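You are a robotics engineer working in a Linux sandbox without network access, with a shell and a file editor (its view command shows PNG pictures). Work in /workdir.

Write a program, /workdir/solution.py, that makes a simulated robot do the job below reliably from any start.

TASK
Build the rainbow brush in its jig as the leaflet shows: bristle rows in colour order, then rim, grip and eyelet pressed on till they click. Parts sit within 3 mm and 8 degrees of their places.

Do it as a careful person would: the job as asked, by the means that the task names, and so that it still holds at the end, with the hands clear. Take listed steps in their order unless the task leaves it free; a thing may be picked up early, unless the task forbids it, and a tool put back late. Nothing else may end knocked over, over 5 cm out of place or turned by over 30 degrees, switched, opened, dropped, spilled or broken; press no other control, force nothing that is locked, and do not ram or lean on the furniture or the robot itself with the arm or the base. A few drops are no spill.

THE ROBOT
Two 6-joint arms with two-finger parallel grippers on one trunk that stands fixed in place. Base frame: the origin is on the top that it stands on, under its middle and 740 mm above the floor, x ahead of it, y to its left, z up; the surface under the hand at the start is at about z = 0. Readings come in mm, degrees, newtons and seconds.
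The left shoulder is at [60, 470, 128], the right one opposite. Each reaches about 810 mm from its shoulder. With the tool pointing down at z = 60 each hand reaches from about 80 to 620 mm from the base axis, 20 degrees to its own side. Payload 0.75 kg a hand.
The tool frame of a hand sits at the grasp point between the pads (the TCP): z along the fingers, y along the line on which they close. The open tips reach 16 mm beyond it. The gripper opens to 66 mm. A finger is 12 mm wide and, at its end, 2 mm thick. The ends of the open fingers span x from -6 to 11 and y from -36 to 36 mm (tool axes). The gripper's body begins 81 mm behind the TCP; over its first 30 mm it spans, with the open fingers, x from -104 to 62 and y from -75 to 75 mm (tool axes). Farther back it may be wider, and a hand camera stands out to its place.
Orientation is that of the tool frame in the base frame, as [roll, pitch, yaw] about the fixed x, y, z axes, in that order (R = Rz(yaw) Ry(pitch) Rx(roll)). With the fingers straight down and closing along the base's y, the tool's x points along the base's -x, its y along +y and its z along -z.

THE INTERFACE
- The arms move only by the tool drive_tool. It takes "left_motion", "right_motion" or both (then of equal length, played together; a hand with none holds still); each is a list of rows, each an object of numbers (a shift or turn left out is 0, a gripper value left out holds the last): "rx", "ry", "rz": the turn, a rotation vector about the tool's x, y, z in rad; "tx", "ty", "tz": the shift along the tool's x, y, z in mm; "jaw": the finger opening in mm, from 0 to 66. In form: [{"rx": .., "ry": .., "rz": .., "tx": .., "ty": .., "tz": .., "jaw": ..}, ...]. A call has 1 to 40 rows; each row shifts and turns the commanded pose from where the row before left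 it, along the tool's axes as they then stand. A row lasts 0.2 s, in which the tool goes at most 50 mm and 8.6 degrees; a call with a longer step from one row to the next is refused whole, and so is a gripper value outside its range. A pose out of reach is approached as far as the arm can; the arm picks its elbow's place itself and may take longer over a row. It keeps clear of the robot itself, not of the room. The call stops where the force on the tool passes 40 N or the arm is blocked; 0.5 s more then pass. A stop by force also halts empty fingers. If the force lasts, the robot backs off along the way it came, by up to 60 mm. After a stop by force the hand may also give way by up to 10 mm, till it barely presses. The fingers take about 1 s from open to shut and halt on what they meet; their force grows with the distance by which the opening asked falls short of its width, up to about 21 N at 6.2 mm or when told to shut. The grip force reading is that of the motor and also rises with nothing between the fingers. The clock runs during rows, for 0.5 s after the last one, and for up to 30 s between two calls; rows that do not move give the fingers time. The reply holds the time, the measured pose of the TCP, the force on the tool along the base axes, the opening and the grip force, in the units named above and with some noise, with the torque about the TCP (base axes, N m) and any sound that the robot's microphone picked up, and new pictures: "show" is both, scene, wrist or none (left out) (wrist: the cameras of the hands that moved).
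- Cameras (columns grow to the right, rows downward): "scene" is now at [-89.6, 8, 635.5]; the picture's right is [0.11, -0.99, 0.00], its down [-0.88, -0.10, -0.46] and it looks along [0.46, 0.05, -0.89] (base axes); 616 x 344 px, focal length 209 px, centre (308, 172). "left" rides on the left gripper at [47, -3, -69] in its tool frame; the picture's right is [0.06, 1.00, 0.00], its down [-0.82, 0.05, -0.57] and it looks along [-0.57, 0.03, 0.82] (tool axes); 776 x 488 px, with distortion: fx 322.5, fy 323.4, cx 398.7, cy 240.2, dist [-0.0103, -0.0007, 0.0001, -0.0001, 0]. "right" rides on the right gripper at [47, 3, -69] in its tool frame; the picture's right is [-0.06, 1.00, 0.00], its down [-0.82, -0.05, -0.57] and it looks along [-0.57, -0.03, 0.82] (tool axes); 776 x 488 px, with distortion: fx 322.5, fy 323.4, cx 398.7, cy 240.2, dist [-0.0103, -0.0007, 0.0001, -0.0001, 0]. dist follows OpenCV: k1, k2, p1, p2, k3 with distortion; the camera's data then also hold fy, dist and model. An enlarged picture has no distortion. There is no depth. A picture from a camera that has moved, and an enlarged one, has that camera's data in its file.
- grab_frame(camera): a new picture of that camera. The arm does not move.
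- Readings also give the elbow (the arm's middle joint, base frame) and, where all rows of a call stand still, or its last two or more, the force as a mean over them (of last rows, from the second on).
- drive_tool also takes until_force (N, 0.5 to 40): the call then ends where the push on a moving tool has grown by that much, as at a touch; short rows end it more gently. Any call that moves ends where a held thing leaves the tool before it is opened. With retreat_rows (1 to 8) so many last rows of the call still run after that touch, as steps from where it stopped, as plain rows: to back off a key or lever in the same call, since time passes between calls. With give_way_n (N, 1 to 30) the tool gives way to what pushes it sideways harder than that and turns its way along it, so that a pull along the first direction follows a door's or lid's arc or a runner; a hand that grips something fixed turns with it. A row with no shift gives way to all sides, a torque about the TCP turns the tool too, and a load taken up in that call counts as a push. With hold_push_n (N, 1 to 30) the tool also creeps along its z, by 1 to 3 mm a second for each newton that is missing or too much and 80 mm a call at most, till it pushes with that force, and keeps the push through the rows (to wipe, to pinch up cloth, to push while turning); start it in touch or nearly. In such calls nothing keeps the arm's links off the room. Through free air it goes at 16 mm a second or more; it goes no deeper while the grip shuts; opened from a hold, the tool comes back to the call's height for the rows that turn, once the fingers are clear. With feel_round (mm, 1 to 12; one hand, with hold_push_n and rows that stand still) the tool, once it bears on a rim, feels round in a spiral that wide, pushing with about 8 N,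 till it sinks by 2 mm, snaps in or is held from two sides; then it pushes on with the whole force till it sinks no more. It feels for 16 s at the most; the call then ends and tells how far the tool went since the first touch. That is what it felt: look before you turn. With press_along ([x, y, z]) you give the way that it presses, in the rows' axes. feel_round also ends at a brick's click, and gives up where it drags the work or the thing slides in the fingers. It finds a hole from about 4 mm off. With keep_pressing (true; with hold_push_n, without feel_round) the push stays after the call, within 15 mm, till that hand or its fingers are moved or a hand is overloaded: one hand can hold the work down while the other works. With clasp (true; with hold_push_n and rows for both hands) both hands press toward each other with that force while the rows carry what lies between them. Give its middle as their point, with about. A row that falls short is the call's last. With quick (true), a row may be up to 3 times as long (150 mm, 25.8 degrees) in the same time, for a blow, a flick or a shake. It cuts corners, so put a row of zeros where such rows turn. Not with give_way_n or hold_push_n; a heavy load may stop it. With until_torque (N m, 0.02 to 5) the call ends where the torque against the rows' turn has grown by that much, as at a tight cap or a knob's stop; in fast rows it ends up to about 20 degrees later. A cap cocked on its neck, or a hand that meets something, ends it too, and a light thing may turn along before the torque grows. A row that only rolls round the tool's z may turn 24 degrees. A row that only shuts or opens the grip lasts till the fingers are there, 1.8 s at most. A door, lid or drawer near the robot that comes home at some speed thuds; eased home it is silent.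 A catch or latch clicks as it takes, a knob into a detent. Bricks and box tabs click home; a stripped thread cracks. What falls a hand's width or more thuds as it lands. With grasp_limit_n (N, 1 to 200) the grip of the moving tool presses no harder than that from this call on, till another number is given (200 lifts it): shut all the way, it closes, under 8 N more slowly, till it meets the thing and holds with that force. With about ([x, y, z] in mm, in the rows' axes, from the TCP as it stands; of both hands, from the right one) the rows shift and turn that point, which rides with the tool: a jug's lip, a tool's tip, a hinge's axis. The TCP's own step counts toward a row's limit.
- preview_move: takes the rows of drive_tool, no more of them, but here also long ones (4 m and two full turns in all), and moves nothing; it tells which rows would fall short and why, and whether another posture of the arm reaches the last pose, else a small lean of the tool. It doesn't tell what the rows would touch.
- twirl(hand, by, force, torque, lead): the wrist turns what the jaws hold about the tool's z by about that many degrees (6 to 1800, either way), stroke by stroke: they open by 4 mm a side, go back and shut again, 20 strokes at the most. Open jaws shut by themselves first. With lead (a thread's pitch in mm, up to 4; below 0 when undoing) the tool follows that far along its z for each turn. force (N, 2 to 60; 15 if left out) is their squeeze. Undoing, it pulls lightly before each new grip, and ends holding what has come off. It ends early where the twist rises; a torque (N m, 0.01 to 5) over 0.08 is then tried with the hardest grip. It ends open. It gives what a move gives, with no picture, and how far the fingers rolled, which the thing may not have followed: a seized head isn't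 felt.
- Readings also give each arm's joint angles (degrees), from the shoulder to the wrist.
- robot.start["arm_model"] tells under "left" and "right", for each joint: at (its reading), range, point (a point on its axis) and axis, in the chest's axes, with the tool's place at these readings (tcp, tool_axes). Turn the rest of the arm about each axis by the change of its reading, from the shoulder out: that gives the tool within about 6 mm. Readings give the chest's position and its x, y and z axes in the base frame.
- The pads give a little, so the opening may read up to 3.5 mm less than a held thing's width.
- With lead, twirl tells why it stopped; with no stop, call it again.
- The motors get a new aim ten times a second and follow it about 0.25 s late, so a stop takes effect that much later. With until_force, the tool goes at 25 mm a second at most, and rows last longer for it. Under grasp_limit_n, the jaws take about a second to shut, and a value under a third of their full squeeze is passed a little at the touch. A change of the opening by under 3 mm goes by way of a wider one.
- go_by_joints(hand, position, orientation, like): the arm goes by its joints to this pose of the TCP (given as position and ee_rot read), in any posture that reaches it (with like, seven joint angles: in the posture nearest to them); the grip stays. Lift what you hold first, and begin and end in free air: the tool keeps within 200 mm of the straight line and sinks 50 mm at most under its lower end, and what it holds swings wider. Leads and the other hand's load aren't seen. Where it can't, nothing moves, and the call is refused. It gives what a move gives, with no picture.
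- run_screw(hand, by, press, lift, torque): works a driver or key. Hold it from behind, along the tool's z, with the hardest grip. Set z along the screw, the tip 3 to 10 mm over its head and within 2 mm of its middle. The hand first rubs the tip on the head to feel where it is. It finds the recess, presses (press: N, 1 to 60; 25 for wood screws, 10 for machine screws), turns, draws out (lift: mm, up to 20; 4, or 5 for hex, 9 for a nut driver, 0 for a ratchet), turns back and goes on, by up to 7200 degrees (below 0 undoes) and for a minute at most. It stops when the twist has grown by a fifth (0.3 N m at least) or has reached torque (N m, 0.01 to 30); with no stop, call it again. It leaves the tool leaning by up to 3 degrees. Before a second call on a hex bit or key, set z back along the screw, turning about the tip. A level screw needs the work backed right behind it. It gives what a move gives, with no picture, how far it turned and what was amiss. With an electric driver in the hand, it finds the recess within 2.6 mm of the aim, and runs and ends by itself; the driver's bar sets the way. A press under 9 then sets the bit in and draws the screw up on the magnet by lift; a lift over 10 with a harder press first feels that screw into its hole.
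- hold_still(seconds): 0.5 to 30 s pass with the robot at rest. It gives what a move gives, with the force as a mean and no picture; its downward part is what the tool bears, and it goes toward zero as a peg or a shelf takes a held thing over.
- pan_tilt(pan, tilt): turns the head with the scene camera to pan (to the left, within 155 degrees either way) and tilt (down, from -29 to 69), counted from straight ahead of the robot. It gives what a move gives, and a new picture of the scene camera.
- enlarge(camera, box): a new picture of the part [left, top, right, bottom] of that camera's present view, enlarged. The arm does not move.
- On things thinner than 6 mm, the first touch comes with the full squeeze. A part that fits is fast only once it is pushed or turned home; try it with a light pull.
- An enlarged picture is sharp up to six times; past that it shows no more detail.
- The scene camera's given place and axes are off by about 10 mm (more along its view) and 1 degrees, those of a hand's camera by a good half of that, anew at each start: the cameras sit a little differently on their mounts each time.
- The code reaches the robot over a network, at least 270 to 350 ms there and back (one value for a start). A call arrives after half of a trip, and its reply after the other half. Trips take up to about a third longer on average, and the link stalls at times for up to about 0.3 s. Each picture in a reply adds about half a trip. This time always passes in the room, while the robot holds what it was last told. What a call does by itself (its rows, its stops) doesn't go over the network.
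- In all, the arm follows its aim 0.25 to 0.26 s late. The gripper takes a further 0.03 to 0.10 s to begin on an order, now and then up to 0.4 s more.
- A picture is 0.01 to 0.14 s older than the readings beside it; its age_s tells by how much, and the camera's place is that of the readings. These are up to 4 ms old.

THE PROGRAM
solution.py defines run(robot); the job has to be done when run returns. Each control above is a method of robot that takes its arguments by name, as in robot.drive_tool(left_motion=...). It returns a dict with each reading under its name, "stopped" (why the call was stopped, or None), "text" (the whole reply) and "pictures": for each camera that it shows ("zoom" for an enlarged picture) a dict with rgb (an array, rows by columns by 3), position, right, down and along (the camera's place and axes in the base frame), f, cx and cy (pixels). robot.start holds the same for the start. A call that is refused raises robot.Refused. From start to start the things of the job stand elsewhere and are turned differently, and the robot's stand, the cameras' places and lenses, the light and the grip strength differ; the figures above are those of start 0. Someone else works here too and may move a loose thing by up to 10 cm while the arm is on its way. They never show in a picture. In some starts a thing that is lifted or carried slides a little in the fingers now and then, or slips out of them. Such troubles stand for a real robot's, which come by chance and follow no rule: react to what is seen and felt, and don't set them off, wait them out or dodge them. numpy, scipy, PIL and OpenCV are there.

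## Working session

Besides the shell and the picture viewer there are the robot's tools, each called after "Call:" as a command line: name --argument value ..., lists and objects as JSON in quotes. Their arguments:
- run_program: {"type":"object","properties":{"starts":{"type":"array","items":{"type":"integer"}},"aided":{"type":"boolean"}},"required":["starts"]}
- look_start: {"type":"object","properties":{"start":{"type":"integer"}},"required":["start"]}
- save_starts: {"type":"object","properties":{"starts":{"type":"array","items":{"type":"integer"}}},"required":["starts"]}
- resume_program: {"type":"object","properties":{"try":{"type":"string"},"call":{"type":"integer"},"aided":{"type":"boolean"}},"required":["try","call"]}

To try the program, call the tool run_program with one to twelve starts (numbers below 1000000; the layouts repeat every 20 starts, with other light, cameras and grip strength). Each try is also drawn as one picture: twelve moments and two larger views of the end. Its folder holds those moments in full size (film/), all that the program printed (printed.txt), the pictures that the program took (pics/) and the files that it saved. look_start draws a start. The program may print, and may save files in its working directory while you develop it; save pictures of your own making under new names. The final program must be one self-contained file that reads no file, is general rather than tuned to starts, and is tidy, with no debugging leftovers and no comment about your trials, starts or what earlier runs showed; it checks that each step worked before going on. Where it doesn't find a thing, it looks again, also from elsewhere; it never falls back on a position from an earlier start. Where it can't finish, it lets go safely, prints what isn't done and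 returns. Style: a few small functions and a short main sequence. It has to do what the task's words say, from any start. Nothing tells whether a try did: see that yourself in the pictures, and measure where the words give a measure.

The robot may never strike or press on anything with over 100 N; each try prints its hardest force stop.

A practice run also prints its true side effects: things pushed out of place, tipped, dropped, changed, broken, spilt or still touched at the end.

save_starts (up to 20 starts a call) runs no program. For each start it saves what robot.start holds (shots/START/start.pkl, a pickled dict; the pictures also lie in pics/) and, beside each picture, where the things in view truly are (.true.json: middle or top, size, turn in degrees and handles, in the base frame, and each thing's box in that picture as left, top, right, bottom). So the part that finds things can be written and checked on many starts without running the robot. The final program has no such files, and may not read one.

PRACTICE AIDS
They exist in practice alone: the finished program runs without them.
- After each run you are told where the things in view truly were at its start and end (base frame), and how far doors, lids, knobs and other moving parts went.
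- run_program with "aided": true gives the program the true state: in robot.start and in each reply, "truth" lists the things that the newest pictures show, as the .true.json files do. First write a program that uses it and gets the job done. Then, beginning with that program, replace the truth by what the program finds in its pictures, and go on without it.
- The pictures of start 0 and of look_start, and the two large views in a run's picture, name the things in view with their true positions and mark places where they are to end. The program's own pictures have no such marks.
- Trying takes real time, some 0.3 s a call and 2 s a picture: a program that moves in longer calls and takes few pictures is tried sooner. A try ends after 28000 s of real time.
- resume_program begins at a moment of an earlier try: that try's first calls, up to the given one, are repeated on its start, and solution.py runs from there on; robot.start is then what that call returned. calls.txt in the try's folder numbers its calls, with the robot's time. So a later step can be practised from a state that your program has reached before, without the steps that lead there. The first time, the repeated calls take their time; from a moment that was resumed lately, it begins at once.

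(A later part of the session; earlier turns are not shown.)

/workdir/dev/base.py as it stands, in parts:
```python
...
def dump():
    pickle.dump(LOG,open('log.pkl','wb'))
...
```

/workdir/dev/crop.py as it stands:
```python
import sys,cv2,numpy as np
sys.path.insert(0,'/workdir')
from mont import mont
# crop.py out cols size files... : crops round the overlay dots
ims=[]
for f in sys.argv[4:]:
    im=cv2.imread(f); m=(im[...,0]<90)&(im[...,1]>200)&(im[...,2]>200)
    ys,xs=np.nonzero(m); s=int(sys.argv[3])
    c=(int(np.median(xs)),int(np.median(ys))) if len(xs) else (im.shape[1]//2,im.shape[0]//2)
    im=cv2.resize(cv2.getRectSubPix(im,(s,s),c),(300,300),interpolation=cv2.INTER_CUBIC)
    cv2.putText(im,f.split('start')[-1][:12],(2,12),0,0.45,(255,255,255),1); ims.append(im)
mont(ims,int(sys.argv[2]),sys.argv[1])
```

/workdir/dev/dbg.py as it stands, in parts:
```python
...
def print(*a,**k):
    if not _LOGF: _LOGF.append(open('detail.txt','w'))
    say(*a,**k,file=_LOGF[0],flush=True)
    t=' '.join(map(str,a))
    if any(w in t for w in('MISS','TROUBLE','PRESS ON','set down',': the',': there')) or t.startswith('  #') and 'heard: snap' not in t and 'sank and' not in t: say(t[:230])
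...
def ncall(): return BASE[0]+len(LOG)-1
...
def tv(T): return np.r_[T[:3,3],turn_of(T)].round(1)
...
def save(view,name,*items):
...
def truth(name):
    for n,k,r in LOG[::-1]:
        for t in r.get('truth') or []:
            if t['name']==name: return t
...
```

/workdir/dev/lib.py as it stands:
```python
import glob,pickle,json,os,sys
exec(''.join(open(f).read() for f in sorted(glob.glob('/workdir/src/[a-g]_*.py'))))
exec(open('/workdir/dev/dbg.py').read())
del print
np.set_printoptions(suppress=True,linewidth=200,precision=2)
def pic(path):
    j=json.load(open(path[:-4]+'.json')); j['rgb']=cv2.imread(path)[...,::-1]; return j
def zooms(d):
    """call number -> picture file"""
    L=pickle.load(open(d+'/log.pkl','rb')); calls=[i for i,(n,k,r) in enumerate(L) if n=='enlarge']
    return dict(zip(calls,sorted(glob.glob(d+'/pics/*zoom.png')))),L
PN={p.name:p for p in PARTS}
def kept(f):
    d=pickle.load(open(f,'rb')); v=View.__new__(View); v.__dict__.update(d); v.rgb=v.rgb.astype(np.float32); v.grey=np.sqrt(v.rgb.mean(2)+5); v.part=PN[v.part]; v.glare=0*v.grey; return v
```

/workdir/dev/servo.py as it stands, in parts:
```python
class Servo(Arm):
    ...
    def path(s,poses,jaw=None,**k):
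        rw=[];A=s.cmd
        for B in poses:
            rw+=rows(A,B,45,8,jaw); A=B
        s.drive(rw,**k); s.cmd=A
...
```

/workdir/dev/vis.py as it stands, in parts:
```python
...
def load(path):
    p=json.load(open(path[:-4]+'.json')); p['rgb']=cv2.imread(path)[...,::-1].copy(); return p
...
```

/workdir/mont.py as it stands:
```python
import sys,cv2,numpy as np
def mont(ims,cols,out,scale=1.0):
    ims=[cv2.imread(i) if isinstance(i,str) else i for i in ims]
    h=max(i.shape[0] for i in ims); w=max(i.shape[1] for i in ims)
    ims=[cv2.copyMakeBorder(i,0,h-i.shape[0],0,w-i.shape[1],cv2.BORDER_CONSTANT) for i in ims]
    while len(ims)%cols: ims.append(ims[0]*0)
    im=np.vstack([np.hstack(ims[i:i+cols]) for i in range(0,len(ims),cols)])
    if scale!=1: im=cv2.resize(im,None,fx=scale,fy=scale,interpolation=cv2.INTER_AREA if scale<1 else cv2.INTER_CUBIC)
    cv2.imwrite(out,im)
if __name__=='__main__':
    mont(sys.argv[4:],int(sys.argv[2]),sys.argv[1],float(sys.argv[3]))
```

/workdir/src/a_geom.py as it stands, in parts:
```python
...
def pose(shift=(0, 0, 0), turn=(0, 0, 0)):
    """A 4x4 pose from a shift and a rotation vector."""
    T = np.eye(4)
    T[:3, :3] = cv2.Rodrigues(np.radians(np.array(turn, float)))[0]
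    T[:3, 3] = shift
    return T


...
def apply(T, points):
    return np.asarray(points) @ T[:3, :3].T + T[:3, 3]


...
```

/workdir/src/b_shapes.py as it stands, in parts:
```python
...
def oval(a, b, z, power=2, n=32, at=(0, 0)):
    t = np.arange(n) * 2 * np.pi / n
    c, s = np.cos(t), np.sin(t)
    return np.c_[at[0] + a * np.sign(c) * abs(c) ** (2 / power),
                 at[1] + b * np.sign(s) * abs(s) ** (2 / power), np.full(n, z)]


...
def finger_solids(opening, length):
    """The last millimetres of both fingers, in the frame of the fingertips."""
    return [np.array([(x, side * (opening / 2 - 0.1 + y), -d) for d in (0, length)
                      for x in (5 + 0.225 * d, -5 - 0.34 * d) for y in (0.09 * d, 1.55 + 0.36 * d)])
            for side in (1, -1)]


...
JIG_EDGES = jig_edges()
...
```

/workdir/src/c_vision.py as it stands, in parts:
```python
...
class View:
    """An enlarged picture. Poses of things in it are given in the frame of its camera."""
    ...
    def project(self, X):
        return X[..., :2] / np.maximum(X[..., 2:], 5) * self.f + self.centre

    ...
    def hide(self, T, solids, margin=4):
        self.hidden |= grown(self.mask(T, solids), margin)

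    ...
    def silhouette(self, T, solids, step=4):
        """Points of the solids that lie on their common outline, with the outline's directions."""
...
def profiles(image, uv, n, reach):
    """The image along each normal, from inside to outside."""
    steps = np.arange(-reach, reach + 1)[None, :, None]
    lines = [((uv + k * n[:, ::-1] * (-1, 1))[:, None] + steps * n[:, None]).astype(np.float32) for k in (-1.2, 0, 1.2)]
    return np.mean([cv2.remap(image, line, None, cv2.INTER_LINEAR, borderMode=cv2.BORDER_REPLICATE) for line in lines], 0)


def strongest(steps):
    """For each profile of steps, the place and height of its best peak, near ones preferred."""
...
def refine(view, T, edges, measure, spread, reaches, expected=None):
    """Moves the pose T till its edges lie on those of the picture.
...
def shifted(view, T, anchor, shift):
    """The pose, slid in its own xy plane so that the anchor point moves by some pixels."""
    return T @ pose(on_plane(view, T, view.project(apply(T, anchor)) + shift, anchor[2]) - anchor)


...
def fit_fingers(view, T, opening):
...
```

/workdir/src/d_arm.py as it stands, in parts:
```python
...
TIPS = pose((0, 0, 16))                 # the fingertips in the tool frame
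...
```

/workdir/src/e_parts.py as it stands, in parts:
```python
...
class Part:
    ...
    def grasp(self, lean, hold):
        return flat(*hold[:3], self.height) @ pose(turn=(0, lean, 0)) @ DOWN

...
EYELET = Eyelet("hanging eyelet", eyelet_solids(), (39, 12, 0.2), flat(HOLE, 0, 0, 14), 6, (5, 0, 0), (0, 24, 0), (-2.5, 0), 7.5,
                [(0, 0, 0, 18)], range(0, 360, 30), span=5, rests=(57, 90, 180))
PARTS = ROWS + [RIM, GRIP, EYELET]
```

Call:
run_program --starts '[100,102,103,105,107,109,111,113]' --aided true

```text
start 100: the program ran to its end; ended at 123 s after 82 calls; force stops 0; side effects: none; picture: runs/040_start100/film.png
truly, at the start (base frame, mm): red bristle row middle [241.0, 36.0, 14.0], turned 180.0 degrees; orange bristle row middle [238.0, -242.0, 14.0], turned 178.0 degrees; yellow bristle row middle [276.0, 296.0, 14.0], turned 49.0 degrees; green bristle row middle [453.0, -212.0, 14.0], turned -57.0 degrees; teal bristle row middle [271.0, -27.0, 14.0], turned 146.0 degrees; blue bristle row middle [484.0, -405.0, 14.0], turned 165.0 degrees; purple bristle row middle [336.0, 206.0, 14.0], turned -51.0 degrees; brush rim middle [134.0, -335.0, 5.0], turned 134.0 degrees; handle grip middle [493.0, 150.0, 6.0], turned -155.0 degrees; hanging eyelet middle [341.0, -295.0, 7.0], turned 63.0 degrees; brush body middle [370.0, -86.0, 16.0], turned -90.0 degrees; leaflet middle [616.0, -133.0, 133.0], turned -96.0 degrees; eyelet stand middle [335.0, -400.0, 5.0], turned -90.0 degrees
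truly, at the end (base frame, mm): red bristle row middle [241.0, 36.0, 14.0], turned 180.0 degrees; orange bristle row middle [238.0, -242.0, 14.0], turned 178.0 degrees; yellow bristle row middle [276.0, 296.0, 14.0], turned 49.0 degrees; green bristle row middle [453.0, -212.0, 14.0], turned -57.0 degrees; teal bristle row middle [271.0, -27.0, 14.0], turned 146.0 degrees; purple bristle row middle [336.0, 206.0, 14.0], turned -51.0 degrees; brush rim middle [134.0, -335.0, 5.0], turned 134.0 degrees; handle grip middle [493.0, 150.0, 6.0], turned -155.0 degrees; hanging eyelet middle [370.0, 15.0, 20.0], turned 121.0 degrees; brush body middle [370.0, -86.0, 16.0], turned -90.0 degrees; leaflet middle [616.0, -133.0, 133.0], turned -96.0 degrees; eyelet stand middle [335.0, -400.0, 5.0], turned -90.0 degrees
  PRESS ON TOP hanging eyelet 72
fitted 1 calls 82

start 102: the program ran to its end; ended at 224 s after 131 calls; force stops 0; side effects: none; picture: runs/040_start102/film.png
truly, at the start (base frame, mm): red bristle row middle [165.0, 134.0, 14.0], turned 99.0 degrees; orange bristle row middle [516.0, -261.0, 14.0], turned -26.0 degrees; yellow bristle row middle [397.0, 382.0, 14.0], turned 68.0 degrees; green bristle row middle [392.0, -120.0, 14.0], turned 45.0 degrees; teal bristle row middle [103.0, 19.0, 14.0], turned 2.0 degrees; blue bristle row middle [435.0, -31.0, 14.0], turned 75.0 degrees; purple bristle row middle [246.0, 452.0, 14.0], turned 47.0 degrees; brush rim middle [255.0, -153.0, 5.0], turned 174.0 degrees; handle grip middle [374.0, 184.0, 6.0], turned -29.0 degrees; hanging eyelet middle [281.0, -233.0, 7.0], turned -31.0 degrees; eyelet stand middle [285.0, -300.0, 5.0], turned -90.0 degrees
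truly, at the end (base frame, mm): red bristle row middle [165.0, 134.0, 14.0], turned 99.0 degrees; orange bristle row middle [516.0, -261.0, 14.0], turned -26.0 degrees; yellow bristle row middle [397.0, 382.0, 14.0], turned 68.0 degrees; green bristle row middle [392.0, -120.0, 14.0], turned 45.0 degrees; teal bristle row middle [103.0, 19.0, 14.0], turned 2.0 degrees; blue bristle row middle [435.0, -31.0, 14.0], turned 75.0 degrees; purple bristle row middle [246.0, 452.0, 14.0], turned 47.0 degrees; brush rim middle [255.0, -153.0, 5.0], turned 174.0 degrees; handle grip middle [374.0, 184.0, 6.0], turned -29.0 degrees; hanging eyelet middle [320.0, 115.0, 20.0], turned 166.0 degrees; brush body middle [319.0, 14.0, 16.0], turned -90.0 degrees; leaflet middle [608.0, 59.0, 133.0], turned -91.0 degrees; eyelet stand middle [285.0, -300.0, 5.0], turned -90.0 degrees
  set down 56 [220. -60.   0.   0.   0. 120.] 0.0 [([221.0, -50.0, 7.0], -153.0, 0)]
  PRESS ON TOP hanging eyelet 121
fitted 1 calls 131

start 103: the program ran to its end; ended at 323 s after 206 calls; force stops 0; side effects: none; picture: runs/040_start103/film.png
truly, at the start (base frame, mm): red bristle row middle [40.0, 189.0, 14.0], turned 69.0 degrees; orange bristle row middle [416.0, -116.0, 14.0], turned 124.0 degrees; yellow bristle row middle [164.0, 29.0, 14.0], turned -40.0 degrees; green bristle row middle [69.0, -103.0, 14.0], turned -125.0 degrees; teal bristle row middle [412.0, -55.0, 14.0], turned -118.0 degrees; blue bristle row middle [203.0, -117.0, 14.0], turned -58.0 degrees; purple bristle row middle [371.0, 165.0, 14.0], turned -154.0 degrees; brush rim middle [218.0, -216.0, 5.0], turned 2.0 degrees; handle grip middle [114.0, 185.0, 6.0], turned -31.0 degrees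; hanging eyelet middle [85.0, -57.0, 7.0], turned 177.0 degrees; brush body middle [320.0, -36.0, 16.0], turned -90.0 degrees; leaflet middle [597.0, -47.0, 133.0], turned -93.0 degrees; eyelet stand middle [285.0, -350.0, 5.0], turned -90.0 degrees
truly, at the end (base frame, mm): red bristle row middle [40.0, 189.0, 14.0], turned 69.0 degrees; orange bristle row middle [416.0, -116.0, 14.0], turned 124.0 degrees; yellow bristle row middle [164.0, 29.0, 14.0], turned -40.0 degrees; green bristle row middle [69.0, -103.0, 14.0], turned -125.0 degrees; teal bristle row middle [412.0, -55.0, 14.0], turned -118.0 degrees; blue bristle row middle [203.0, -117.0, 14.0], turned -58.0 degrees; purple bristle row middle [371.0, 165.0, 14.0], turned -154.0 degrees; brush rim middle [218.0, -216.0, 5.0], turned 2.0 degrees; handle grip middle [114.0, 185.0, 6.0], turned -31.0 degrees; hanging eyelet middle [320.0, 65.0, 20.0], turned -43.0 degrees; brush body middle [320.0, -36.0, 16.0], turned -90.0 degrees; leaflet middle [597.0, -47.0, 133.0], turned -93.0 degrees; eyelet stand middle [285.0, -350.0, 5.0], turned -90.0 degrees
hanging eyelet: the look does not show it home
  set down 123 [260.   0.   0.   0.   0.   0.] 96.0 [([229.0, 1.0, 9.0], 90.0, 90)]
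  set down 154 [260.  80.   0.   0.   0.   0.] 6.0 [([221.0, 82.0, 7.0], -15.0, 0)]
  PRESS ON TOP hanging eyelet 196
fitted 1 calls 206

start 105: the program ran to its end; ended at 126 s after 79 calls; force stops 0; side effects: none; picture: runs/040_start105/film.png
truly, at the start (base frame, mm): red bristle row middle [246.0, 74.0, 14.0], turned 142.0 degrees; orange bristle row middle [457.0, -320.0, 14.0], turned 119.0 degrees; yellow bristle row middle [405.0, 282.0, 14.0], turned -127.0 degrees; green bristle row middle [447.0, -240.0, 14.0], turned 16.0 degrees; teal bristle row middle [256.0, 122.0, 14.0], turned 83.0 degrees; blue bristle row middle [410.0, -357.0, 14.0], turned 153.0 degrees; purple bristle row middle [322.0, 68.0, 14.0], turned -134.0 degrees; brush rim middle [393.0, -497.0, 5.0], turned -2.0 degrees; handle grip middle [194.0, -38.0, 6.0], turned 113.0 degrees; brush body middle [370.0, -86.0, 16.0], turned -90.0 degrees; leaflet middle [651.0, -111.0, 133.0], turned -88.0 degrees; eyelet stand middle [335.0, -400.0, 5.0], turned -90.0 degrees
truly, at the end (base frame, mm): red bristle row middle [246.0, 74.0, 14.0], turned 142.0 degrees; orange bristle row middle [457.0, -320.0, 14.0], turned 119.0 degrees; yellow bristle row middle [405.0, 282.0, 14.0], turned -127.0 degrees; green bristle row middle [447.0, -240.0, 14.0], turned 16.0 degrees; teal bristle row middle [256.0, 122.0, 14.0], turned 83.0 degrees; blue bristle row middle [410.0, -357.0, 14.0], turned 153.0 degrees; purple bristle row middle [322.0, 68.0, 14.0], turned -134.0 degrees; brush rim middle [393.0, -497.0, 5.0], turned -2.0 degrees; handle grip middle [194.0, -38.0, 6.0], turned 113.0 degrees; hanging eyelet middle [370.0, 15.0, 20.0], turned -3.0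 degrees; brush body middle [370.0, -86.0, 16.0], turned -90.0 degrees; leaflet middle [651.0, -111.0, 133.0], turned -88.0 degrees; eyelet stand middle [335.0, -400.0, 5.0], turned -90.0 degrees
  #65 None ['heard: pop']
  PRESS ON TOP hanging eyelet 69
fitted 1 calls 79

start 107: the program ran to its end; ended at 387 s after 233 calls; force stops 0; side effects: none; picture: runs/040_start107/film.png
truly, at the start (base frame, mm): red bristle row middle [292.0, 227.0, 14.0], turned -140.0 degrees; orange bristle row middle [329.0, -255.0, 14.0], turned -107.0 degrees; yellow bristle row middle [52.0, 84.0, 14.0], turned 4.0 degrees; green bristle row middle [137.0, -318.0, 14.0], turned -69.0 degrees; teal bristle row middle [240.0, 135.0, 14.0], turned -167.0 degrees; blue bristle row middle [191.0, -85.0, 14.0], turned 30.0 degrees; purple bristle row middle [96.0, 24.0, 14.0], turned -4.0 degrees; brush rim middle [128.0, -218.0, 5.0], turned 100.0 degrees; handle grip middle [261.0, 27.0, 6.0], turned 92.0 degrees; brush body middle [320.0, -36.0, 16.0], turned -90.0 degrees; leaflet middle [551.0, -28.0, 133.0], turned -105.0 degrees; eyelet stand middle [285.0, -350.0, 5.0], turned -90.0 degrees
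truly, at the end (base frame, mm): red bristle row middle [292.0, 227.0, 14.0], turned -140.0 degrees; orange bristle row middle [329.0, -255.0, 14.0], turned -107.0 degrees; yellow bristle row middle [52.0, 84.0, 14.0], turned 4.0 degrees; green bristle row middle [137.0, -318.0, 14.0], turned -69.0 degrees; teal bristle row middle [240.0, 135.0, 14.0], turned -167.0 degrees; blue bristle row middle [191.0, -85.0, 14.0], turned 30.0 degrees; purple bristle row middle [96.0, 24.0, 14.0], turned -4.0 degrees; brush rim middle [128.0, -218.0, 5.0], turned 100.0 degrees; handle grip middle [261.0, 27.0, 6.0], turned 92.0 degrees; hanging eyelet middle [320.0, 65.0, 20.0], turned 43.0 degrees; brush body middle [320.0, -36.0, 16.0], turned -90.0 degrees; leaflet middle [551.0, -28.0, 133.0], turned -105.0 degrees; eyelet stand middle [285.0, -350.0, 5.0], turned -90.0 degrees
hanging eyelet: the hanging eyelet is not where it was
  TROUBLE 82 [([133.0, -51.0, 7.0], 50.0, 0)]
hanging eyelet: the hanging eyelet is not where it was
  TROUBLE 128 [([133.0, -51.0, 7.0], 50.0, 0)]
  MISS hanging eyelet 178
  MISS hanging eyelet 192
  MISS hanging eyelet 206
  PRESS ON TOP hanging eyelet 223
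fitted 1 calls 233

start 109: the program ran to its end; ended at 124 s after 81 calls; force stops 0; side effects: none; picture: runs/040_start109/film.png
truly, at the start (base frame, mm): red bristle row middle [154.0, -22.0, 14.0], turned 68.0 degrees; orange bristle row middle [458.0, -427.0, 14.0], turned 81.0 degrees; yellow bristle row middle [479.0, 268.0, 14.0], turned 19.0 degrees; green bristle row middle [347.0, -354.0, 14.0], turned -79.0 degrees; teal bristle row middle [303.0, -14.0, 14.0], turned -33.0 degrees; blue bristle row middle [166.0, -139.0, 14.0], turned -43.0 degrees; purple bristle row middle [269.0, 182.0, 14.0], turned -114.0 degrees; brush rim middle [249.0, -371.0, 5.0], turned -80.0 degrees; handle grip middle [448.0, 0.0, 6.0], turned -69.0 degrees; hanging eyelet middle [276.0, -278.0, 7.0], turned -158.0 degrees; brush body middle [370.0, -86.0, 16.0], turned -90.0 degrees; leaflet middle [649.0, -7.0, 133.0], turned -90.0 degrees; eyelet stand middle [335.0, -400.0, 5.0], turned -90.0 degrees
truly, at the end (base frame, mm): red bristle row middle [154.0, -22.0, 14.0], turned 68.0 degrees; yellow bristle row middle [479.0, 268.0, 14.0], turned 19.0 degrees; green bristle row middle [347.0, -354.0, 14.0], turned -79.0 degrees; teal bristle row middle [303.0, -14.0, 14.0], turned -33.0 degrees; blue bristle row middle [166.0, -139.0, 14.0], turned -43.0 degrees; purple bristle row middle [269.0, 182.0, 14.0], turned -114.0 degrees; brush rim middle [249.0, -371.0, 5.0], turned -80.0 degrees; handle grip middle [448.0, 0.0, 6.0], turned -69.0 degrees; hanging eyelet middle [370.0, 14.0, 20.0], turned -101.0 degrees; brush body middle [369.0, -87.0, 16.0], turned -90.0 degrees; leaflet middle [649.0, -7.0, 133.0], turned -90.0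 degrees; eyelet stand middle [335.0, -400.0, 5.0], turned -90.0 degrees
  PRESS ON TOP hanging eyelet 71
fitted 1 calls 81

start 111: the program ran to its end; ended at 132 s after 74 calls; force stops 0; side effects: none; picture: runs/040_start111/film.png
truly, at the start (base frame, mm): red bristle row middle [228.0, -142.0, 14.0], turned -4.0 degrees; orange bristle row middle [26.0, -150.0, 14.0], turned 44.0 degrees; yellow bristle row middle [247.0, 122.0, 14.0], turned 76.0 degrees; green bristle row middle [25.0, -261.0, 14.0], turned -97.0 degrees; teal bristle row middle [131.0, 218.0, 14.0], turned 160.0 degrees; blue bristle row middle [298.0, -328.0, 14.0], turned -109.0 degrees; purple bristle row middle [185.0, 85.0, 14.0], turned 143.0 degrees; brush rim middle [-60.0, -361.0, 5.0], turned 106.0 degrees; handle grip middle [249.0, 34.0, 6.0], turned -153.0 degrees; leaflet middle [450.0, -129.0, 133.0], turned -89.0 degrees; brush body middle [170.0, -86.0, 16.0], turned -90.0 degrees; eyelet stand middle [135.0, -400.0, 5.0], turned -90.0 degrees
truly, at the end (base frame, mm): red bristle row middle [228.0, -142.0, 14.0], turned -4.0 degrees; orange bristle row middle [26.0, -150.0, 14.0], turned 44.0 degrees; yellow bristle row middle [247.0, 122.0, 14.0], turned 76.0 degrees; green bristle row middle [25.0, -261.0, 14.0], turned -97.0 degrees; teal bristle row middle [131.0, 218.0, 14.0], turned 160.0 degrees; purple bristle row middle [185.0, 85.0, 14.0], turned 143.0 degrees; brush rim middle [-60.0, -361.0, 5.0], turned 106.0 degrees; handle grip middle [249.0, 34.0, 6.0], turned -153.0 degrees; hanging eyelet middle [170.0, 15.0, 20.0], turned -73.0 degrees; brush body middle [170.0, -86.0, 16.0], turned -90.0 degrees; leaflet middle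 [450.0, -129.0, 133.0], turned -89.0 degrees; eyelet stand middle [135.0, -400.0, 5.0], turned -90.0 degrees
fitted 1 calls 74

start 113: the program ran to its end; ended at 219 s after 197 calls; force stops 0; side effects: none; picture: runs/040_start113/film.png
truly, at the start (base frame, mm): red bristle row middle [247.0, 11.0, 14.0], turned -27.0 degrees; orange bristle row middle [99.0, -156.0, 14.0], turned 165.0 degrees; yellow bristle row middle [213.0, 94.0, 14.0], turned -17.0 degrees; green bristle row middle [344.0, -351.0, 14.0], turned -5.0 degrees; teal bristle row middle [51.0, 91.0, 14.0], turned 134.0 degrees; blue bristle row middle [2.0, -79.0, 14.0], turned -152.0 degrees; purple bristle row middle [255.0, 348.0, 14.0], turned -80.0 degrees; brush rim middle [138.0, -321.0, 5.0], turned 170.0 degrees; handle grip middle [91.0, -4.0, 6.0], turned 172.0 degrees; hanging eyelet middle [6.0, -327.0, 7.0], turned 169.0 degrees; leaflet middle [390.0, 2.0, 133.0], turned -88.0 degrees; brush body middle [170.0, -86.0, 16.0], turned -90.0 degrees
truly, at the end (base frame, mm): red bristle row middle [247.0, 11.0, 14.0], turned -27.0 degrees; orange bristle row middle [99.0, -156.0, 14.0], turned 165.0 degrees; yellow bristle row middle [213.0, 94.0, 14.0], turned -17.0 degrees; teal bristle row middle [51.0, 91.0, 14.0], turned 134.0 degrees; blue bristle row middle [2.0, -79.0, 14.0], turned -152.0 degrees; purple bristle row middle [255.0, 348.0, 14.0], turned -80.0 degrees; brush rim middle [138.0, -321.0, 5.0], turned 170.0 degrees; handle grip middle [91.0, -4.0, 6.0], turned 172.0 degrees; hanging eyelet middle [170.0, 15.0, 20.0], turned 134.0 degrees; brush body middle [170.0, -86.0, 16.0], turned -90.0 degrees; leaflet middle [390.0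, 2.0, 133.0], turned -88.0 degrees; eyelet stand middle [135.0, -400.0, 5.0], turned -90.0 degrees
hanging eyelet: the hanging eyelet is not where it was
  TROUBLE 116 [([6.0, -327.0, 7.0], 169.0, 0)]
  MISS hanging eyelet 170
  PRESS ON TOP hanging eyelet 187
fitted 1 calls 197
```

```bash
cd /workdir && for s in 103 107; do echo == $s; grep -v '^ #.*jig\|CKPT\|survey\|fingers' runs/040_start$s/detail.txt | cut -c1-150 | sed 's/np.float64//g' | grep -v "press 1[05]\|press 2" | head -64; done
```

```text
== 103
cal right 5 res 3.8 [ 0.08 -0.47  0.04  2.11 -1.    0.75]
  find 38 [(0, (0.72), [85.3, -57.2, -1.3, 0.0]), (57, (0.59), [86.6, -56.9, -3.5, -51.0]), (90, (0.4), [86.0, -54.1, -0
  shut 49 width 18.0 16.9 [ 0.1 -0.8 -0.8  0.3 -0.   0.3]
  hole 1.00 [-0.  0.  0. -0.  0. -0.]
  hover 56 [-4.23 -0.87  5.55] held [ -1.2  -0.1  -9.7  -1.1 -11.5  -0.4]
  hover 58 [-0.04  1.11  2.15] held [ -1.9  -0.  -10.6  -0.6  -9.5  -0.4]
  dip [-2.39 -0.33 -1.29] [-3.3, -5.5, -0.1] [([319.0, 61.0, 28.0], 177.0, 25)]
  push [-0.3   2.16 -1.79] [0.7, 2.1, 6.4] [([321.0, 59.0, 28.0], 177.0, 25)]
  level [-1.02  0.46 -3.25] [-5.9, -9.6, -0.4]  [([320.0, 63.0, 27.0], 176.0, 4), ([320.0, -36.0, 16.0], -90.0, 0)]
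  press 5 [-0.9 -0.1 -1.6] [-2.8, -3.8, 7.4] 
  seen [-1.25  0.46 -5.17] [([320.0, 60.0, 27.0], 170.0, 5)]
  home? 70 0.44 [-2.7 -0.1  1.4 -0.  -0.2  0. ] [([320.0, 67.0, 25.0], 174.0, 37), ([320.0, -36.0, 16.0], -90.0, 0)]
hanging eyelet: the look does not show it home
cal left 6 res 6.5 [ 0.01 -0.55  0.55 -2.08  0.28  1.49]
  find 103 [(0, (0.68), [313.2, 60.9, 15.8, 0.0]), (57, (0.66), [312.4, 62.4, 16.3, 119.2]), (90, (0.58), [314.4, 58.1, 
  shut 113 width 18.0 16.6 [-2.6  0.7  3.1 -0.2 -0.2  0. ]
  set down 123 [260.   0.   0.   0.   0.   0.] 96.0 [([229.0, 1.0, 9.0], 90.0, 90)]
  find 128 [(0, (0.45), [219.2, -3.9, 0.4, 0.0]), (57, (0.33), [221.1, -8.4, -0.3, -64.7]), (90, (0.7), [216.7, -5.7, -1
  shut 138 width 18.0 16.6 [-0.6 -0.6  2.1  0.2 -0.1  0.3]
  set down 154 [260.  80.   0.   0.   0.   0.] 6.0 [([221.0, 82.0, 7.0], -15.0, 0)]
  find 159 [(0, (0.66), [214.1, 77.3, 0.1, 0.0]), (57, (0.54), [213.0, 77.5, -1.1, 137.3]), (90, (0.45), [214.7, 75.2, 1
  shut 175 width 18.0 16.6 [-0.4  1.2 -0.6  0.1 -0.1 -0.3]
  hole 1.00 [ 0.1 -0.  -0.  -0.  -0.   0. ]
  hover 182 [ 2.85 -0.59  5.1 ] held [-2.6  0.5 -8.6  2.4  1.1  0.3]
  hover 184 [-0.98 -0.81  3.56] held [-2.6  0.5 -8.8  2.3  1.   0.3]
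  dip [-1.77  0.61 -2.04] [0.6, 0.2, 2.5] [([320.0, 69.0, 27.0], -43.0, 23)]
  push [-0.7   0.07 -2.15] [-0.9, -4.5, 5.1] [([320.0, 70.0, 27.0], -43.0, 24)]
  level [ 0.26 -0.42 -5.71] [-3.3, 6.5, 0.2]  [([321.0, 66.0, 25.0], -45.0, 8), ([320.0, -36.0, 16.0], -90.0, 0)]
  press 5 [ 0.3 -0.8  0.9] [1.0, -0.6, 1.6] 
  seen [ 0.7   0.39 -7.39] [([319.0, 66.0, 22.0], -45.0, 8)]
  home? 196 0.99 [ 0.3 -0.2 -0.4 -1.2 -0.4  0. ] [([320.0, 65.0, 21.0], -43.0, 0), ([320.0, -36.0, 16.0], -90.0, 0)]
  PRESS ON TOP hanging eyelet 196
  #202 None ['heard: snap']
  press 5 [ 0.3 -0.7 -0.3] [0.8, -3.1, 12.1] snap
  home? 206 0.91 [-1.4  0.2  0.7 -0.1  0.2  0. ] [([320.0, 65.0, 20.0], -43.0, 0), ([320.0, -36.0, 16.0], -90.0, 0)]
== 107
cal left 5 res 5.1 [-0.02 -0.45  0.5  -2.16 -3.03 -0.16]
  find 38 [(0, (0.31), [54.4, 94.3, 0.6, 0.0]), (57, (0.17), [58.9, 95.5, 0.4, 18.2]), (90, (0.48), [54.7, 94.7, 0.2, -1
  find 42 [(0, (0.33), [64.1, 92.9, -0.2, 0.0]), (57, (0.39), [57.6, 72.1, -0.1, 90.4]), (90, (0.29), [54.7, 93.7, -1.5,
cal right 5 res 5.4 [ 0.05  0.22  0.13 -1.59 -1.39  1.98]
  find 71 [(0, (0.38), [58.4, 97.1, -1.1, 0.0]), (57, (0.25), [61.8, 71.5, 0.6, -8.0]), (90, (0.42), [59.9, 96.3, 1.0, 6
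  find 75 [(0, (0.53), [58.8, 90.1, 0.1, 0.0]), (57, (0.35), [57.5, 96.4, -0.3, -3.5]), (90, (0.33), [61.7, 96.7, 0.3, 2
hanging eyelet: the hanging eyelet is not where it was
  TROUBLE 82 [([133.0, -51.0, 7.0], 50.0, 0)]
  find 107 [(0, (0.29), [49.6, 96.4, 0.0, 0.0]), (57, (0.19), [58.6, 95.2, 1.6, 13.3]), (90, (0.43), [54.4, 94.5, 1.3, -
  find 111 [(0, (0.37), [62.3, 69.3, -0.4, 0.0]), (57, (0.4), [59.0, 72.2, -1.3, 99.8]), (90, (0.33), [61.4, 69.2, -0.4,
  find 121 [(0, (0.53), [57.7, 87.2, -0.3, 0.0]), (57, (0.42), [59.4, 83.7, 0.4, -8.4]), (90, (0.4), [57.0, 84.8, -1.1, 
hanging eyelet: the hanging eyelet is not where it was
  TROUBLE 128 [([133.0, -51.0, 7.0], 50.0, 0)]
  find 153 [(0, (0.73), [140.2, -49.9, 0.4, 0.0]), (57, (0.65), [141.4, -50.3, -0.7, -57.5]), (90, (0.48), [141.3, -46.4
  shut 164 width 18.0 16.6 [ 0.2 -0.3  0.3  0.   0.1  0. ]
  hole 1.00 [-0.1 -0.   0.  -0.   0.   0. ]
  hover 171 [-1.    0.35  2.5 ] held [ -0.3   0.4 -13.7  -4.1 -11.3  -0.4]
  dip [-2.45 -0.11 -0.71] [1.6, 0.9, 1.9] [([319.0, 61.0, 29.0], 41.0, 28)]
  push [-0.82  1.01 -1.69] [0.6, 2.7, 5.0] [([320.0, 60.0, 28.0], 42.0, 28)]
  level [-0.96  1.51 -2.87] [-3.0, -9.2, 0.9]  [([321.0, 63.0, 27.0], 46.0, 6), ([320.0, -36.0, 16.0], -90.0, 0)]
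  press 5 [-0.9 -1.2 -2.5] [0.1, -1.9, 8.6] 
  seen [ 2.01  0.89 -0.4 ] [([320.0, 62.0, 27.0], 46.0, 6)]
  MISS hanging eyelet 178
  hover 183 [-1.54 -0.25  2.73] held [ -0.6   0.5 -14.2  -3.1 -10.4  -0.3]
  hover 185 [-0.57 -0.6   4.4 ] held [ -0.9   0.6 -14.8  -2.9  -9.8  -0.3]
  dip [-2.73 -0.16 -0.16] [-3.0, -5.9, 1.8] [([318.0, 60.0, 30.0], 42.0, 26)]
  push [ 1.1   1.66 -2.45] [-1.2, 0.8, 7.2] [([320.0, 57.0, 28.0], 42.0, 26)]
  level [ 0.04  2.01 -3.57] [-3.0, -9.1, 0.0]  [([321.0, 61.0, 27.0], 46.0, 4), ([320.0, -36.0, 16.0], -90.0, 0)]
  press 5 [-0.1 -1.8 -2.2] [-2.9, -6.1, 4.1] 
  seen [ 3.36  0.2  -0.83] [([320.0, 60.0, 27.0], 46.0, 4)]
  MISS hanging eyelet 192
  hover 197 [-1.45  0.64  3.16] held [ -0.2   0.4 -14.1  -3.9 -11.8  -0.4]
  hover 199 [-0.25  0.24  4.54] held [ -0.6   0.5 -14.6  -3.7 -10.7  -0.4]
  dip [-2.55 -0.05  0.01] [-3.8, -5.3, -0.8] [([319.0, 60.0, 30.0], 41.0, 27)]
  push [ 0.64  1.84 -2.47] [0.0, 1.2, 5.3] [([321.0, 57.0, 28.0], 42.0, 27)]
  level [-0.5   1.58 -3.67] [-4.7, -9.3, -0.1]  [([321.0, 62.0, 27.0], 45.0, 4), ([320.0, -36.0, 16.0], -90.0, 0)]
  press 5 [-0.9 -1.5 -1.8] [2.5, 4.4, 11.0] 
  seen [ 2.66  1.38 -0.82] [([320.0, 61.0, 27.0], 46.0, 4)]
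  MISS hanging eyelet 206
  hover 211 [-0.86 -0.13  3.8 ] held [  0.3   0.2 -13.5  -4.8 -13.   -0.4]
  dip [-2.77 -1.32 -0.68] [0.9, 0.5, 1.9] [([317.0, 62.0, 28.0], 41.0, 29)]
  push [-0.88  0.54 -1.91] [1.0, 4.7, 4.2] [([319.0, 60.0, 27.0], 42.0, 29)]
  level [-0.7   0.4  -4.59] [-3.5, -7.9, -0.4]  [([319.0, 64.0, 25.0], 46.0, 12), ([320.0, -36.0, 16.0], -90.0, 0)]
  press 5 [ 0.1 -0.   1.7] [4.0, 7.7, 3.8] 
  seen [ 0.89  0.04 -4.31] [([319.0, 63.0, 22.0], 45.0, 14)]
  home? 223 0.84 [-1.3  0.2 -0.5 -0.3 -0.7  0. ] [([320.0, 66.0, 21.0], 43.0, 0), ([320.0, -36.0, 16.0], -90.0, 0)]
  PRESS ON TOP hanging eyelet 223
  #229 None ['heard: snap']
  press 5 [ 1.  -0.1 -0.5] [3.7, 6.1, 10.4] snap
  home? 233 0.91 [ 0.4  0.1  0.2  0.4  0.  -0. ] [([320.0, 65.0, 20.0], 43.0, 0), ([320.0, -36.0, 16.0], -90.0, 0)]
```

```bash
cd /workdir && ls runs/040_start107/o1[67]*_p.jpg runs/040_start103/o0[456]*_p.jpg | tr '\n' ' '; grep -h "hover" runs/040_start1{00,02,05,09,11,13}/detail.txt | cut -c1-100; python3 dev/crop.py v/a.jpg 4 170 runs/040_start107/o{161,169,171,178}_p.jpg runs/040_start103/o{046,054,056,184}_p.jpg
```

```text
  hover 58 [-1.6  -1.05  5.77] held [ -1.2   0.5  -9.5   1.9 -12.    0.2]
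  hover 60 [0.37 1.14 2.65] held [ -1.4   0.5  -9.8   1.8 -11.8   0.2]
  hover 107 [1.51 0.98 5.07] held [-3.3  0.2 -7.5  0.3  0.6  0. ]
  hover 109 [ 0.45 -0.96  3.97] held [-3.4  0.2 -7.6  0.8  1.3  0. ]
  hover 59 [-0.47  0.9   8.26] held [-2.4  0.4 -8.   1.4  2.5  0.3]
  hover 59 [0.96 0.67 7.29] held [-1.1 -0.2 -6.  -1.  -1.8  0. ]
  hover 64 [-0.99 -0.47  8.02] held [-0.7 -0.5 -9.2 -0.7  2.9  0.3]
  hover 163 [-0.84 -0.81  6.44] held [-2.8 -0.  -9.8 -1.   0.5  0. ]
  hover 175 [ 1.08 -0.51  5.29] held [-2.5 -0.  -8.6 -1.6  0.8  0. ]ls: cannot access 'runs/040_start107/o1[67]*_p.jpg': No such file or directory
ls: cannot access 'runs/040_start103/o0[456]*_p.jpg': No such file or directory
[ WARN:0@0.009] global loadsave.cpp:275 findDecoder imread_('runs/040_start107/o161_p.jpg'): can't open/read file: check file path/integrity
Traceback (most recent call last):
  File "/workdir/dev/crop.py", line 7, in <module>
    im=cv2.imread(f); m=(im[...,0]<90)&(im[...,1]>200)&(im[...,2]>200)
                         ~~^^^^^^^
TypeError: 'NoneType' object is not subscriptable
```

```bash
cd /workdir && cat > dev/x_common.py <<'E'
P={p.name.split()[0 if 'row' in p.name else 1]:p for p in PARTS}
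_fp,_fj,_ff=fit_part,fit_jig,fit_fingers
def small(v): return v.f>500 and v.camera[2,3]>450
def fit_part(v,p,*a,**k):
    T,sh=_fp(v,p,*a,**k)
    if not small(v):
        save(v,'p%s'%(p.topple or ''),(T,p)); print(' #%d'%ncall(),p.name.split()[0],p.topple or '','%.2f'%sh,tv(v.camera@T))
        if KEEP(p): pickle.dump(dict(rgb=np.clip(v.rgb,0,255).astype(np.uint8),f=v.f,centre=v.centre,camera=v.camera,hidden=v.hidden,part=p.name,topple=p.topple,args=a,T=T,share=sh,truth=truth(p.name),body=truth('brush body')),open('k%03d_%d.pkl'%(ncall(),p.topple),'wb'))
    return T,sh
KEEP=lambda p: False
def fit_jig(v,*a,**k):
    T,sh=_fj(v,*a,**k); save(v,'j',(T,JIG_EDGES[0])); print(' #%d'%ncall(),'jig %.2f'%sh,tv(v.camera@T)); return T,sh
E
cat > dev/an14.py <<'E'
exec(open('dev/lib.py').read())
sys.path.insert(0,'.'); from mont import mont
ims=[]
for d,c in (('107',171),('107',183),('103',56),('100',58),('103',184),('102',107),('109',59),('111',64)):
    z,L=zooms('runs/040_start'+d); im=cv2.imread(z[c]); 
    ims.append(cv2.resize(im[im.shape[0]//2-20:im.shape[0]//2+160,im.shape[1]//2-70:im.shape[1]//2+110],(300,300),interpolation=cv2.INTER_CUBIC))
print(im.shape); mont(ims,4,'v/a.jpg')
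E
python3 dev/an14.py
```

```text
(487, 776, 3)
```

View /workdir/v/a.jpg

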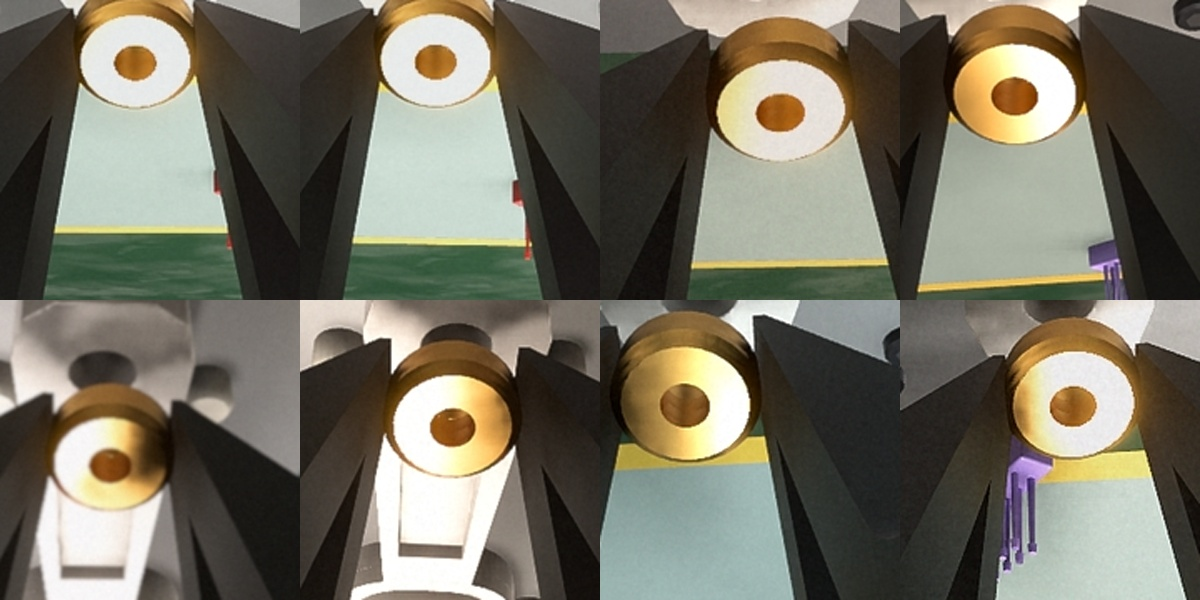

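```bash
cd /workdir && cat > dev/an15.py <<'E'
exec(open('dev/lib.py').read())
import re
data=[]
for d in sorted(glob.glob('runs/040*')+glob.glob('runs/039*')+glob.glob('runs/038*')):
    z,L=zooms(d); n=0
    st=L[0][2]
    txt=open(d+'/detail.txt').read()
    shut=[int(m) for m in re.findall(r'shut (\d+)',txt)]
    for s in shut:
        ks=[k for k in z if k>s][:3 if '040' in d else 2]
        for k in ks:
            side=L[k][1]['camera']
            if side=='scene': continue
            r=[x[2] for x in L[:k] if side+'_opening' in x[2]][-1]
            if not 14<r[side+'_opening']<19: continue
            v=View(pic(z[k])); 
            rd=pose(st[side+'_position'],Rotation.from_euler('xyz',st[side+'_ee_rot'],degrees=True).as_rotvec(degrees=True))@TIPS
            p=st['pictures'][side]; cam=pose(p['position'],Rotation.from_matrix(np.array([p[q] for q in('right','down','along')]).T).as_rotvec(degrees=True))
            # fingers from the open-hand calibration views
            ck=[q for q in z if L[q][1]['camera']==side][:5]
            key=(d,side)
            if not data or data[-1][0]!=key:
                vs=[View(pic(z[q])) for q in ck]; vs[0].grey=np.max([x.grey for x in vs],0)
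                F,sh=fit_fingers(vs[0],inv(inv(rd)@cam),66)
            v.hide(F,finger_solids(r[side+'_opening'],60))
            data.append((key,k,v,F,r[side+'_opening']))
pickle.dump([(a,k,v.__dict__,F,o) for a,k,v,F,o in data],open('/tmp/eye.pkl','wb')); print(len(data))
E
python3 dev/an15.py
cat > dev/an16.py <<'E'
exec(open('dev/lib.py').read())
sys.path.insert(0,'.'); from mont import mont
D=pickle.load(open('/tmp/eye.pkl','rb'))
def circle(r,z,n,sign=1):
    c=oval(r,r,z,n=n); return c,np.cross(c,(0,0,sign))
def plain(view):
    def measure(uv,n,reach):
        p=profiles(np.sqrt(view.rgb+5),uv,n,reach+2)
        offset,height=strongest(norm(p[:,2:]-p[:,:-2],axis=2))
        return offset,np.clip((height-0.12)/0.4,0,1)
    return measure
def e_top(view):
    def edges(T):
        p,d=view.silhouette(T,EYELET.solids,2); a,b=circle(7.5,14,60,-1); c,e=circle(2.6,14,24)
        return np.vstack([p,a,c]),np.vstack([d,b,e])
    return edges
ims=[]; R={}
for key,k,vd,F,o in D:
    v=View.__new__(View); v.__dict__.update(vd)
    lean=8 if '040' not in key[0] else 0
    G=F@inv(EYELET.grasp(lean,(0,0,0)))
    T0,s0=fit_part(v,EYELET,[G],16,(3,)*6)
    T1,s1=refine(v,T0,e_top(v),plain(v),(3,)*6,(5,4,3,3),G)
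    G2=shifted(v,G,np.array([0,0,14.]),v.project(apply(T0,(0,0,14)))-v.project(apply(G,(0,0,14))))
    T2,s2=refine(v,G2,e_top(v),plain(v),(3,3,2,3,3,3),(5,4,3,3))
    f=lambda T: tv(inv(G)@T)[[0,1,2,4]]
    print(key[0][5:].replace('_start','/'),k,f(T0),'%.2f'%s0,f(T1),'%.2f'%s1,f(T2),'%.2f'%s2)
E
python3 dev/an16.py
```

```text
52
038/100 62 [-2.1  0.2  4.7  0.6] 0.85 [-1.9  0.2  4.9  0.5] 0.75 [-2.8  0.4  4.2  2.8] 0.83
038/100 64 [-0.2  0.2  0.5  0.6] 0.15 [-0.7 -0.1 -0.1  0.2] 0.18 [-1.3 -0.1 -0.8 -0.6] 0.24
038/101 57 [-3.2  0.1  0.9 -0.9] 0.90 [-3.4  0.2  0.8 -0.9] 0.74 [-3.6  0.2  0.6 -0.5] 0.75
038/101 59 [-3.3  0.3  0.6 -1. ] 0.85 [-3.3  0.2  0.5 -1.3] 0.74 [-3.5  0.2  0.4 -1. ] 0.71
038/105 61 [6.8 1.1 2.3 0.7] 0.24 [5.3 1.3 0.6 1.6] 0.27 [ 5.2  1.5  0.5 -0.1] 0.33
038/105 63 [-0.2 -0.5  0.3  0.2] 0.12 [ 0.1 -0.8  0.7 -0.2] 0.26 [-0.  -0.8  0.5 -0. ] 0.25
038/107 60 [ 0.5  0.2 -0.4 -0.1] 0.15 [ 0.6  0.4 -0.1  0.2] 0.27 [ 0.9  0.7  0.3 -0.1] 0.27
038/107 62 [ 6.9 -0.4 -0.6 -0. ] 0.09 [ 5.2 -0.7 -3.   1.7] 0.34 [ 7.4 -0.6  0.  -0.3] 0.32
038/109 55 [ 0.9 -0.3  0.2 -0.2] 0.17 [ 0.8 -0.2  0.2 -0.4] 0.28 [ 0.9 -0.3  0.3 -0.4] 0.27
038/109 57 [ 0.3 -0.1 -0.5 -0.3] 0.07 [ 0.7 -0.2 -0.8 -0.6] 0.28 [ 1.  -0.2 -0.4 -0.7] 0.28
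039/100 159 [-3.5 -0.   1.1  1.5] 0.54 [-2.4 -0.5  2.7  1.2] 0.62 [-3.7 -0.1  0.9  1.5] 0.48
039/100 161 [-4.6  0.1 -0.5  0.6] 0.64 [-3.8 -0.4  1.   1.2] 0.61 [-4.4 -0.2  0.3  1.7] 0.63
039/102 54 [-1.6 -0.   1.3 -2.6] 0.66 [-1.9 -0.   1.  -2.7] 0.66 [-2.  -0.   0.8 -2.6] 0.65
039/102 56 [-1.7  0.1  1.2 -2.6] 0.65 [-1.9 -0.   1.  -2.8] 0.65 [-2.1 -0.   0.8 -2.4] 0.62
039/103 56 [-3.5 -0.1  0.2 -2.2] 0.88 [-3.7 -0.1 -0.2 -2.3] 0.76 [-4.1 -0.2 -0.2 -0.7] 0.70
039/103 58 [-3.8  0.1 -0.2 -1.6] 0.81 [-3.6 -0.  -0.  -2.3] 0.76 [-3.8 -0.  -0.2 -1.8] 0.74
039/105 56 [-1.7  0.4  0.2 -1.3] 0.87 [-1.9  0.3  0.1 -0.5] 0.73 [-2.   0.3  0.   0. ] 0.73
039/105 58 [-1.3  0.3  0.4 -2.6] 0.86 [-1.7  0.2  0.  -1.7] 0.72 [-1.9  0.2 -0.2 -1.1] 0.73
039/107 57 [-3.5  0.5 -0.5 -3.4] 0.83 [-3.7  0.4 -0.6 -3.2] 0.75 [-4.9  0.2 -0.8  2.8] 0.79
039/107 59 [-3.3  0.3 -0.  -3. ] 0.84 [-3.5  0.2 -0.1 -2.3] 0.72 [-4.1  0.2 -0.6 -0.4] 0.67
039/109 56 [-3.4  0.1  1.3 -2. ] 0.89 [-3.6  0.2  1.3 -1.5] 0.80 [-4.7  0.5  0.5  1.5] 0.84
039/109 58 [-3.8  0.1  0.9 -1.2] 0.79 [-3.6  0.4  1.1 -1.2] 0.73 [-4.5  0.6  0.5  1.3] 0.77
040/100 55 [-0.2 -0.7  3.8  0.4] 0.57 [-0.2  0.2  3.6 -0.1] 0.53 [-1.1 -0.4  2.1  0.5] 0.45
040/100 56 [-0.5 -0.7  3.3  0.3] 0.60 [-0.7 -0.4  2.7 -0. ] 0.51 [-1.  -0.4  2.3  0.4] 0.49
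040/100 58 [-4.5  0.5 -3.6 -3.8] 0.82 [-4.1  0.2 -2.1 -2.8] 0.74 [-4.   0.2 -1.9 -2.6] 0.82
040/102 52 [-2.7 -1.  -2.1  0.4] 0.75 [-2.3  0.1 -0.5  2. ] 0.77 [-1.6 -0.7 -0.7 -0.5] 0.65
040/102 104 [-4.1  0.   0.2 -0.6] 0.86 [-4.5 -0.4  0.   1.4] 0.76 [-4.7 -0.4 -0.   2.4] 0.79
040/102 105 [ 0.9 -0.3 -0.4  0.4] 0.20 [ 0.9  0.  -0.6 -0.6] 0.26 [ 1.2 -0.1 -0.1 -1.1] 0.27
040/102 107 [-4.2 -0.1  0.3  1.3] 0.89 [-4.5 -0.3  0.1  2.4] 0.92 [-4.6 -0.3  0.   2.6] 0.91
040/103 53 [-1.3 -0.3  1.2 -0. ] 0.62 [-1.4 -0.3  1.2  0.9] 0.48 [-1.9 -0.3  0.6  1.7] 0.46
040/103 54 [2.1 0.1 6.2 1.3] 0.58 [2.  0.3 6.1 1.6] 0.46 [-1.6  0.1  0.7  1.1] 0.39
040/103 56 [ 0.7  1.8 -0.4 -0. ] 0.14 [ 0.7  1.7 -1.6 -0.8] 0.23 [ 1.   1.8 -0.7 -0.6] 0.21
040/103 119 [ 1.9 -0.2  1.5  0.7] 0.59 [ 1.7 -0.1  1.1  0. ] 0.40 [ 1.1 -0.1  0.2 -0.4] 0.42
040/103 150 [-2.5 -0.4 -0.9 -0.6] 0.27 [-1.6 -0.3  0.9  0.3] 0.25 [-2.3 -0.5  0.1  0.9] 0.24
040/103 179 [-3.8  0.3 -1.4  1.8] 0.84 [-3.4  0.1 -0.9  0.6] 0.70 [-3.7  0.1 -1.   2.5] 0.77
040/103 180 [-3.8  0.3 -1.4  1.8] 0.84 [-3.4  0.1 -0.9  0.6] 0.71 [-3.7  0.1 -1.   2.3] 0.75
040/103 182 [-3.1  0.1 -0.7  0.6] 0.92 [-3.5 -0.1 -0.8  3.1] 0.91 [-3.6 -0.1 -0.8  3.2] 0.89
040/105 56 [-3.2  0.1 -0.4  1.7] 0.93 [-3.4  0.3 -0.5  2.7] 0.87 [-3.4  0.3 -0.5  3. ] 0.88
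040/105 57 [-3.   0.2 -0.3  1. ] 0.92 [-3.3  0.3 -0.5  2.9] 0.88 [-3.4  0.4 -0.5  3.1] 0.90
040/105 59 [ 3.1 -0.4  0.6  1. ] 0.28 [ 2.7 -0.2 -0.4  0.1] 0.29 [ 3.3 -0.6  0.4 -0.7] 0.33
040/107 168 [-3.6  0.  -3.5 -2.5] 0.87 [-3.3  0.1 -3.3 -3.2] 0.96 [-3.2  0.1 -3.1 -3.2] 0.97
040/107 169 [-3.6 -0.  -3.5 -2.6] 0.88 [-3.3  0.1 -3.3 -3.2] 0.95 [-3.2  0.1 -3.1 -3.2] 0.97
040/107 171 [-2.3  0.1 -4.7 -2.4] 0.81 [-2.5  0.2 -5.4 -3. ] 0.96 [-1.9  0.1 -3.1 -1.7] 0.71
040/109 56 [-2.6  0.2  1.5 -0.9] 0.87 [-3.1  0.6  1.2  2.2] 0.88 [-3.3  0.6  1.1  2.5] 0.87
040/109 57 [-2.5  0.2  1.5 -1. ] 0.88 [-3.1  0.6  1.2  2.1] 0.87 [-3.3  0.6  1.   2.5] 0.86
040/109 59 [-3.6  0.4 -0.6  0.9] 0.71 [-3.4  0.9 -0.1  1.1] 0.66 [-3.7  0.9 -0.4  1.5] 0.66
040/111 61 [-2.1 -0.2 -3.4  1.6] 0.96 [-2.1  0.  -3.3  2.8] 0.92 [-1.7  0.  -2.9  2.3] 0.89
040/111 62 [-1.8 -0.1 -3.2  0.7] 0.93 [-2.1  0.  -3.3  2.8] 0.91 [-1.9  0.  -3.   2.5] 0.91
040/111 64 [-1.9 -0.1 -3.1  2.1] 0.89 [-2.1  0.  -3.3  2.8] 0.81 [-1.9 -0.  -3.   2.5] 0.78
040/113 160 [-3.5  0.  -0.4  1.8] 0.93 [-3.7  0.2 -0.4  2.9] 0.92 [-3.7  0.2 -0.5  3. ] 0.92
040/113 161 [-3.6  0.  -0.5  1.9] 0.92 [-3.7  0.2 -0.4  2.9] 0.92 [-3.7  0.2 -0.5  3. ] 0.92
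040/113 163 [-3.1 -0.1  0.3  0.6] 0.72 [-3.4  0.2  0.3  3. ] 0.83 [-3.5  0.2  0.2  3.1] 0.82
```

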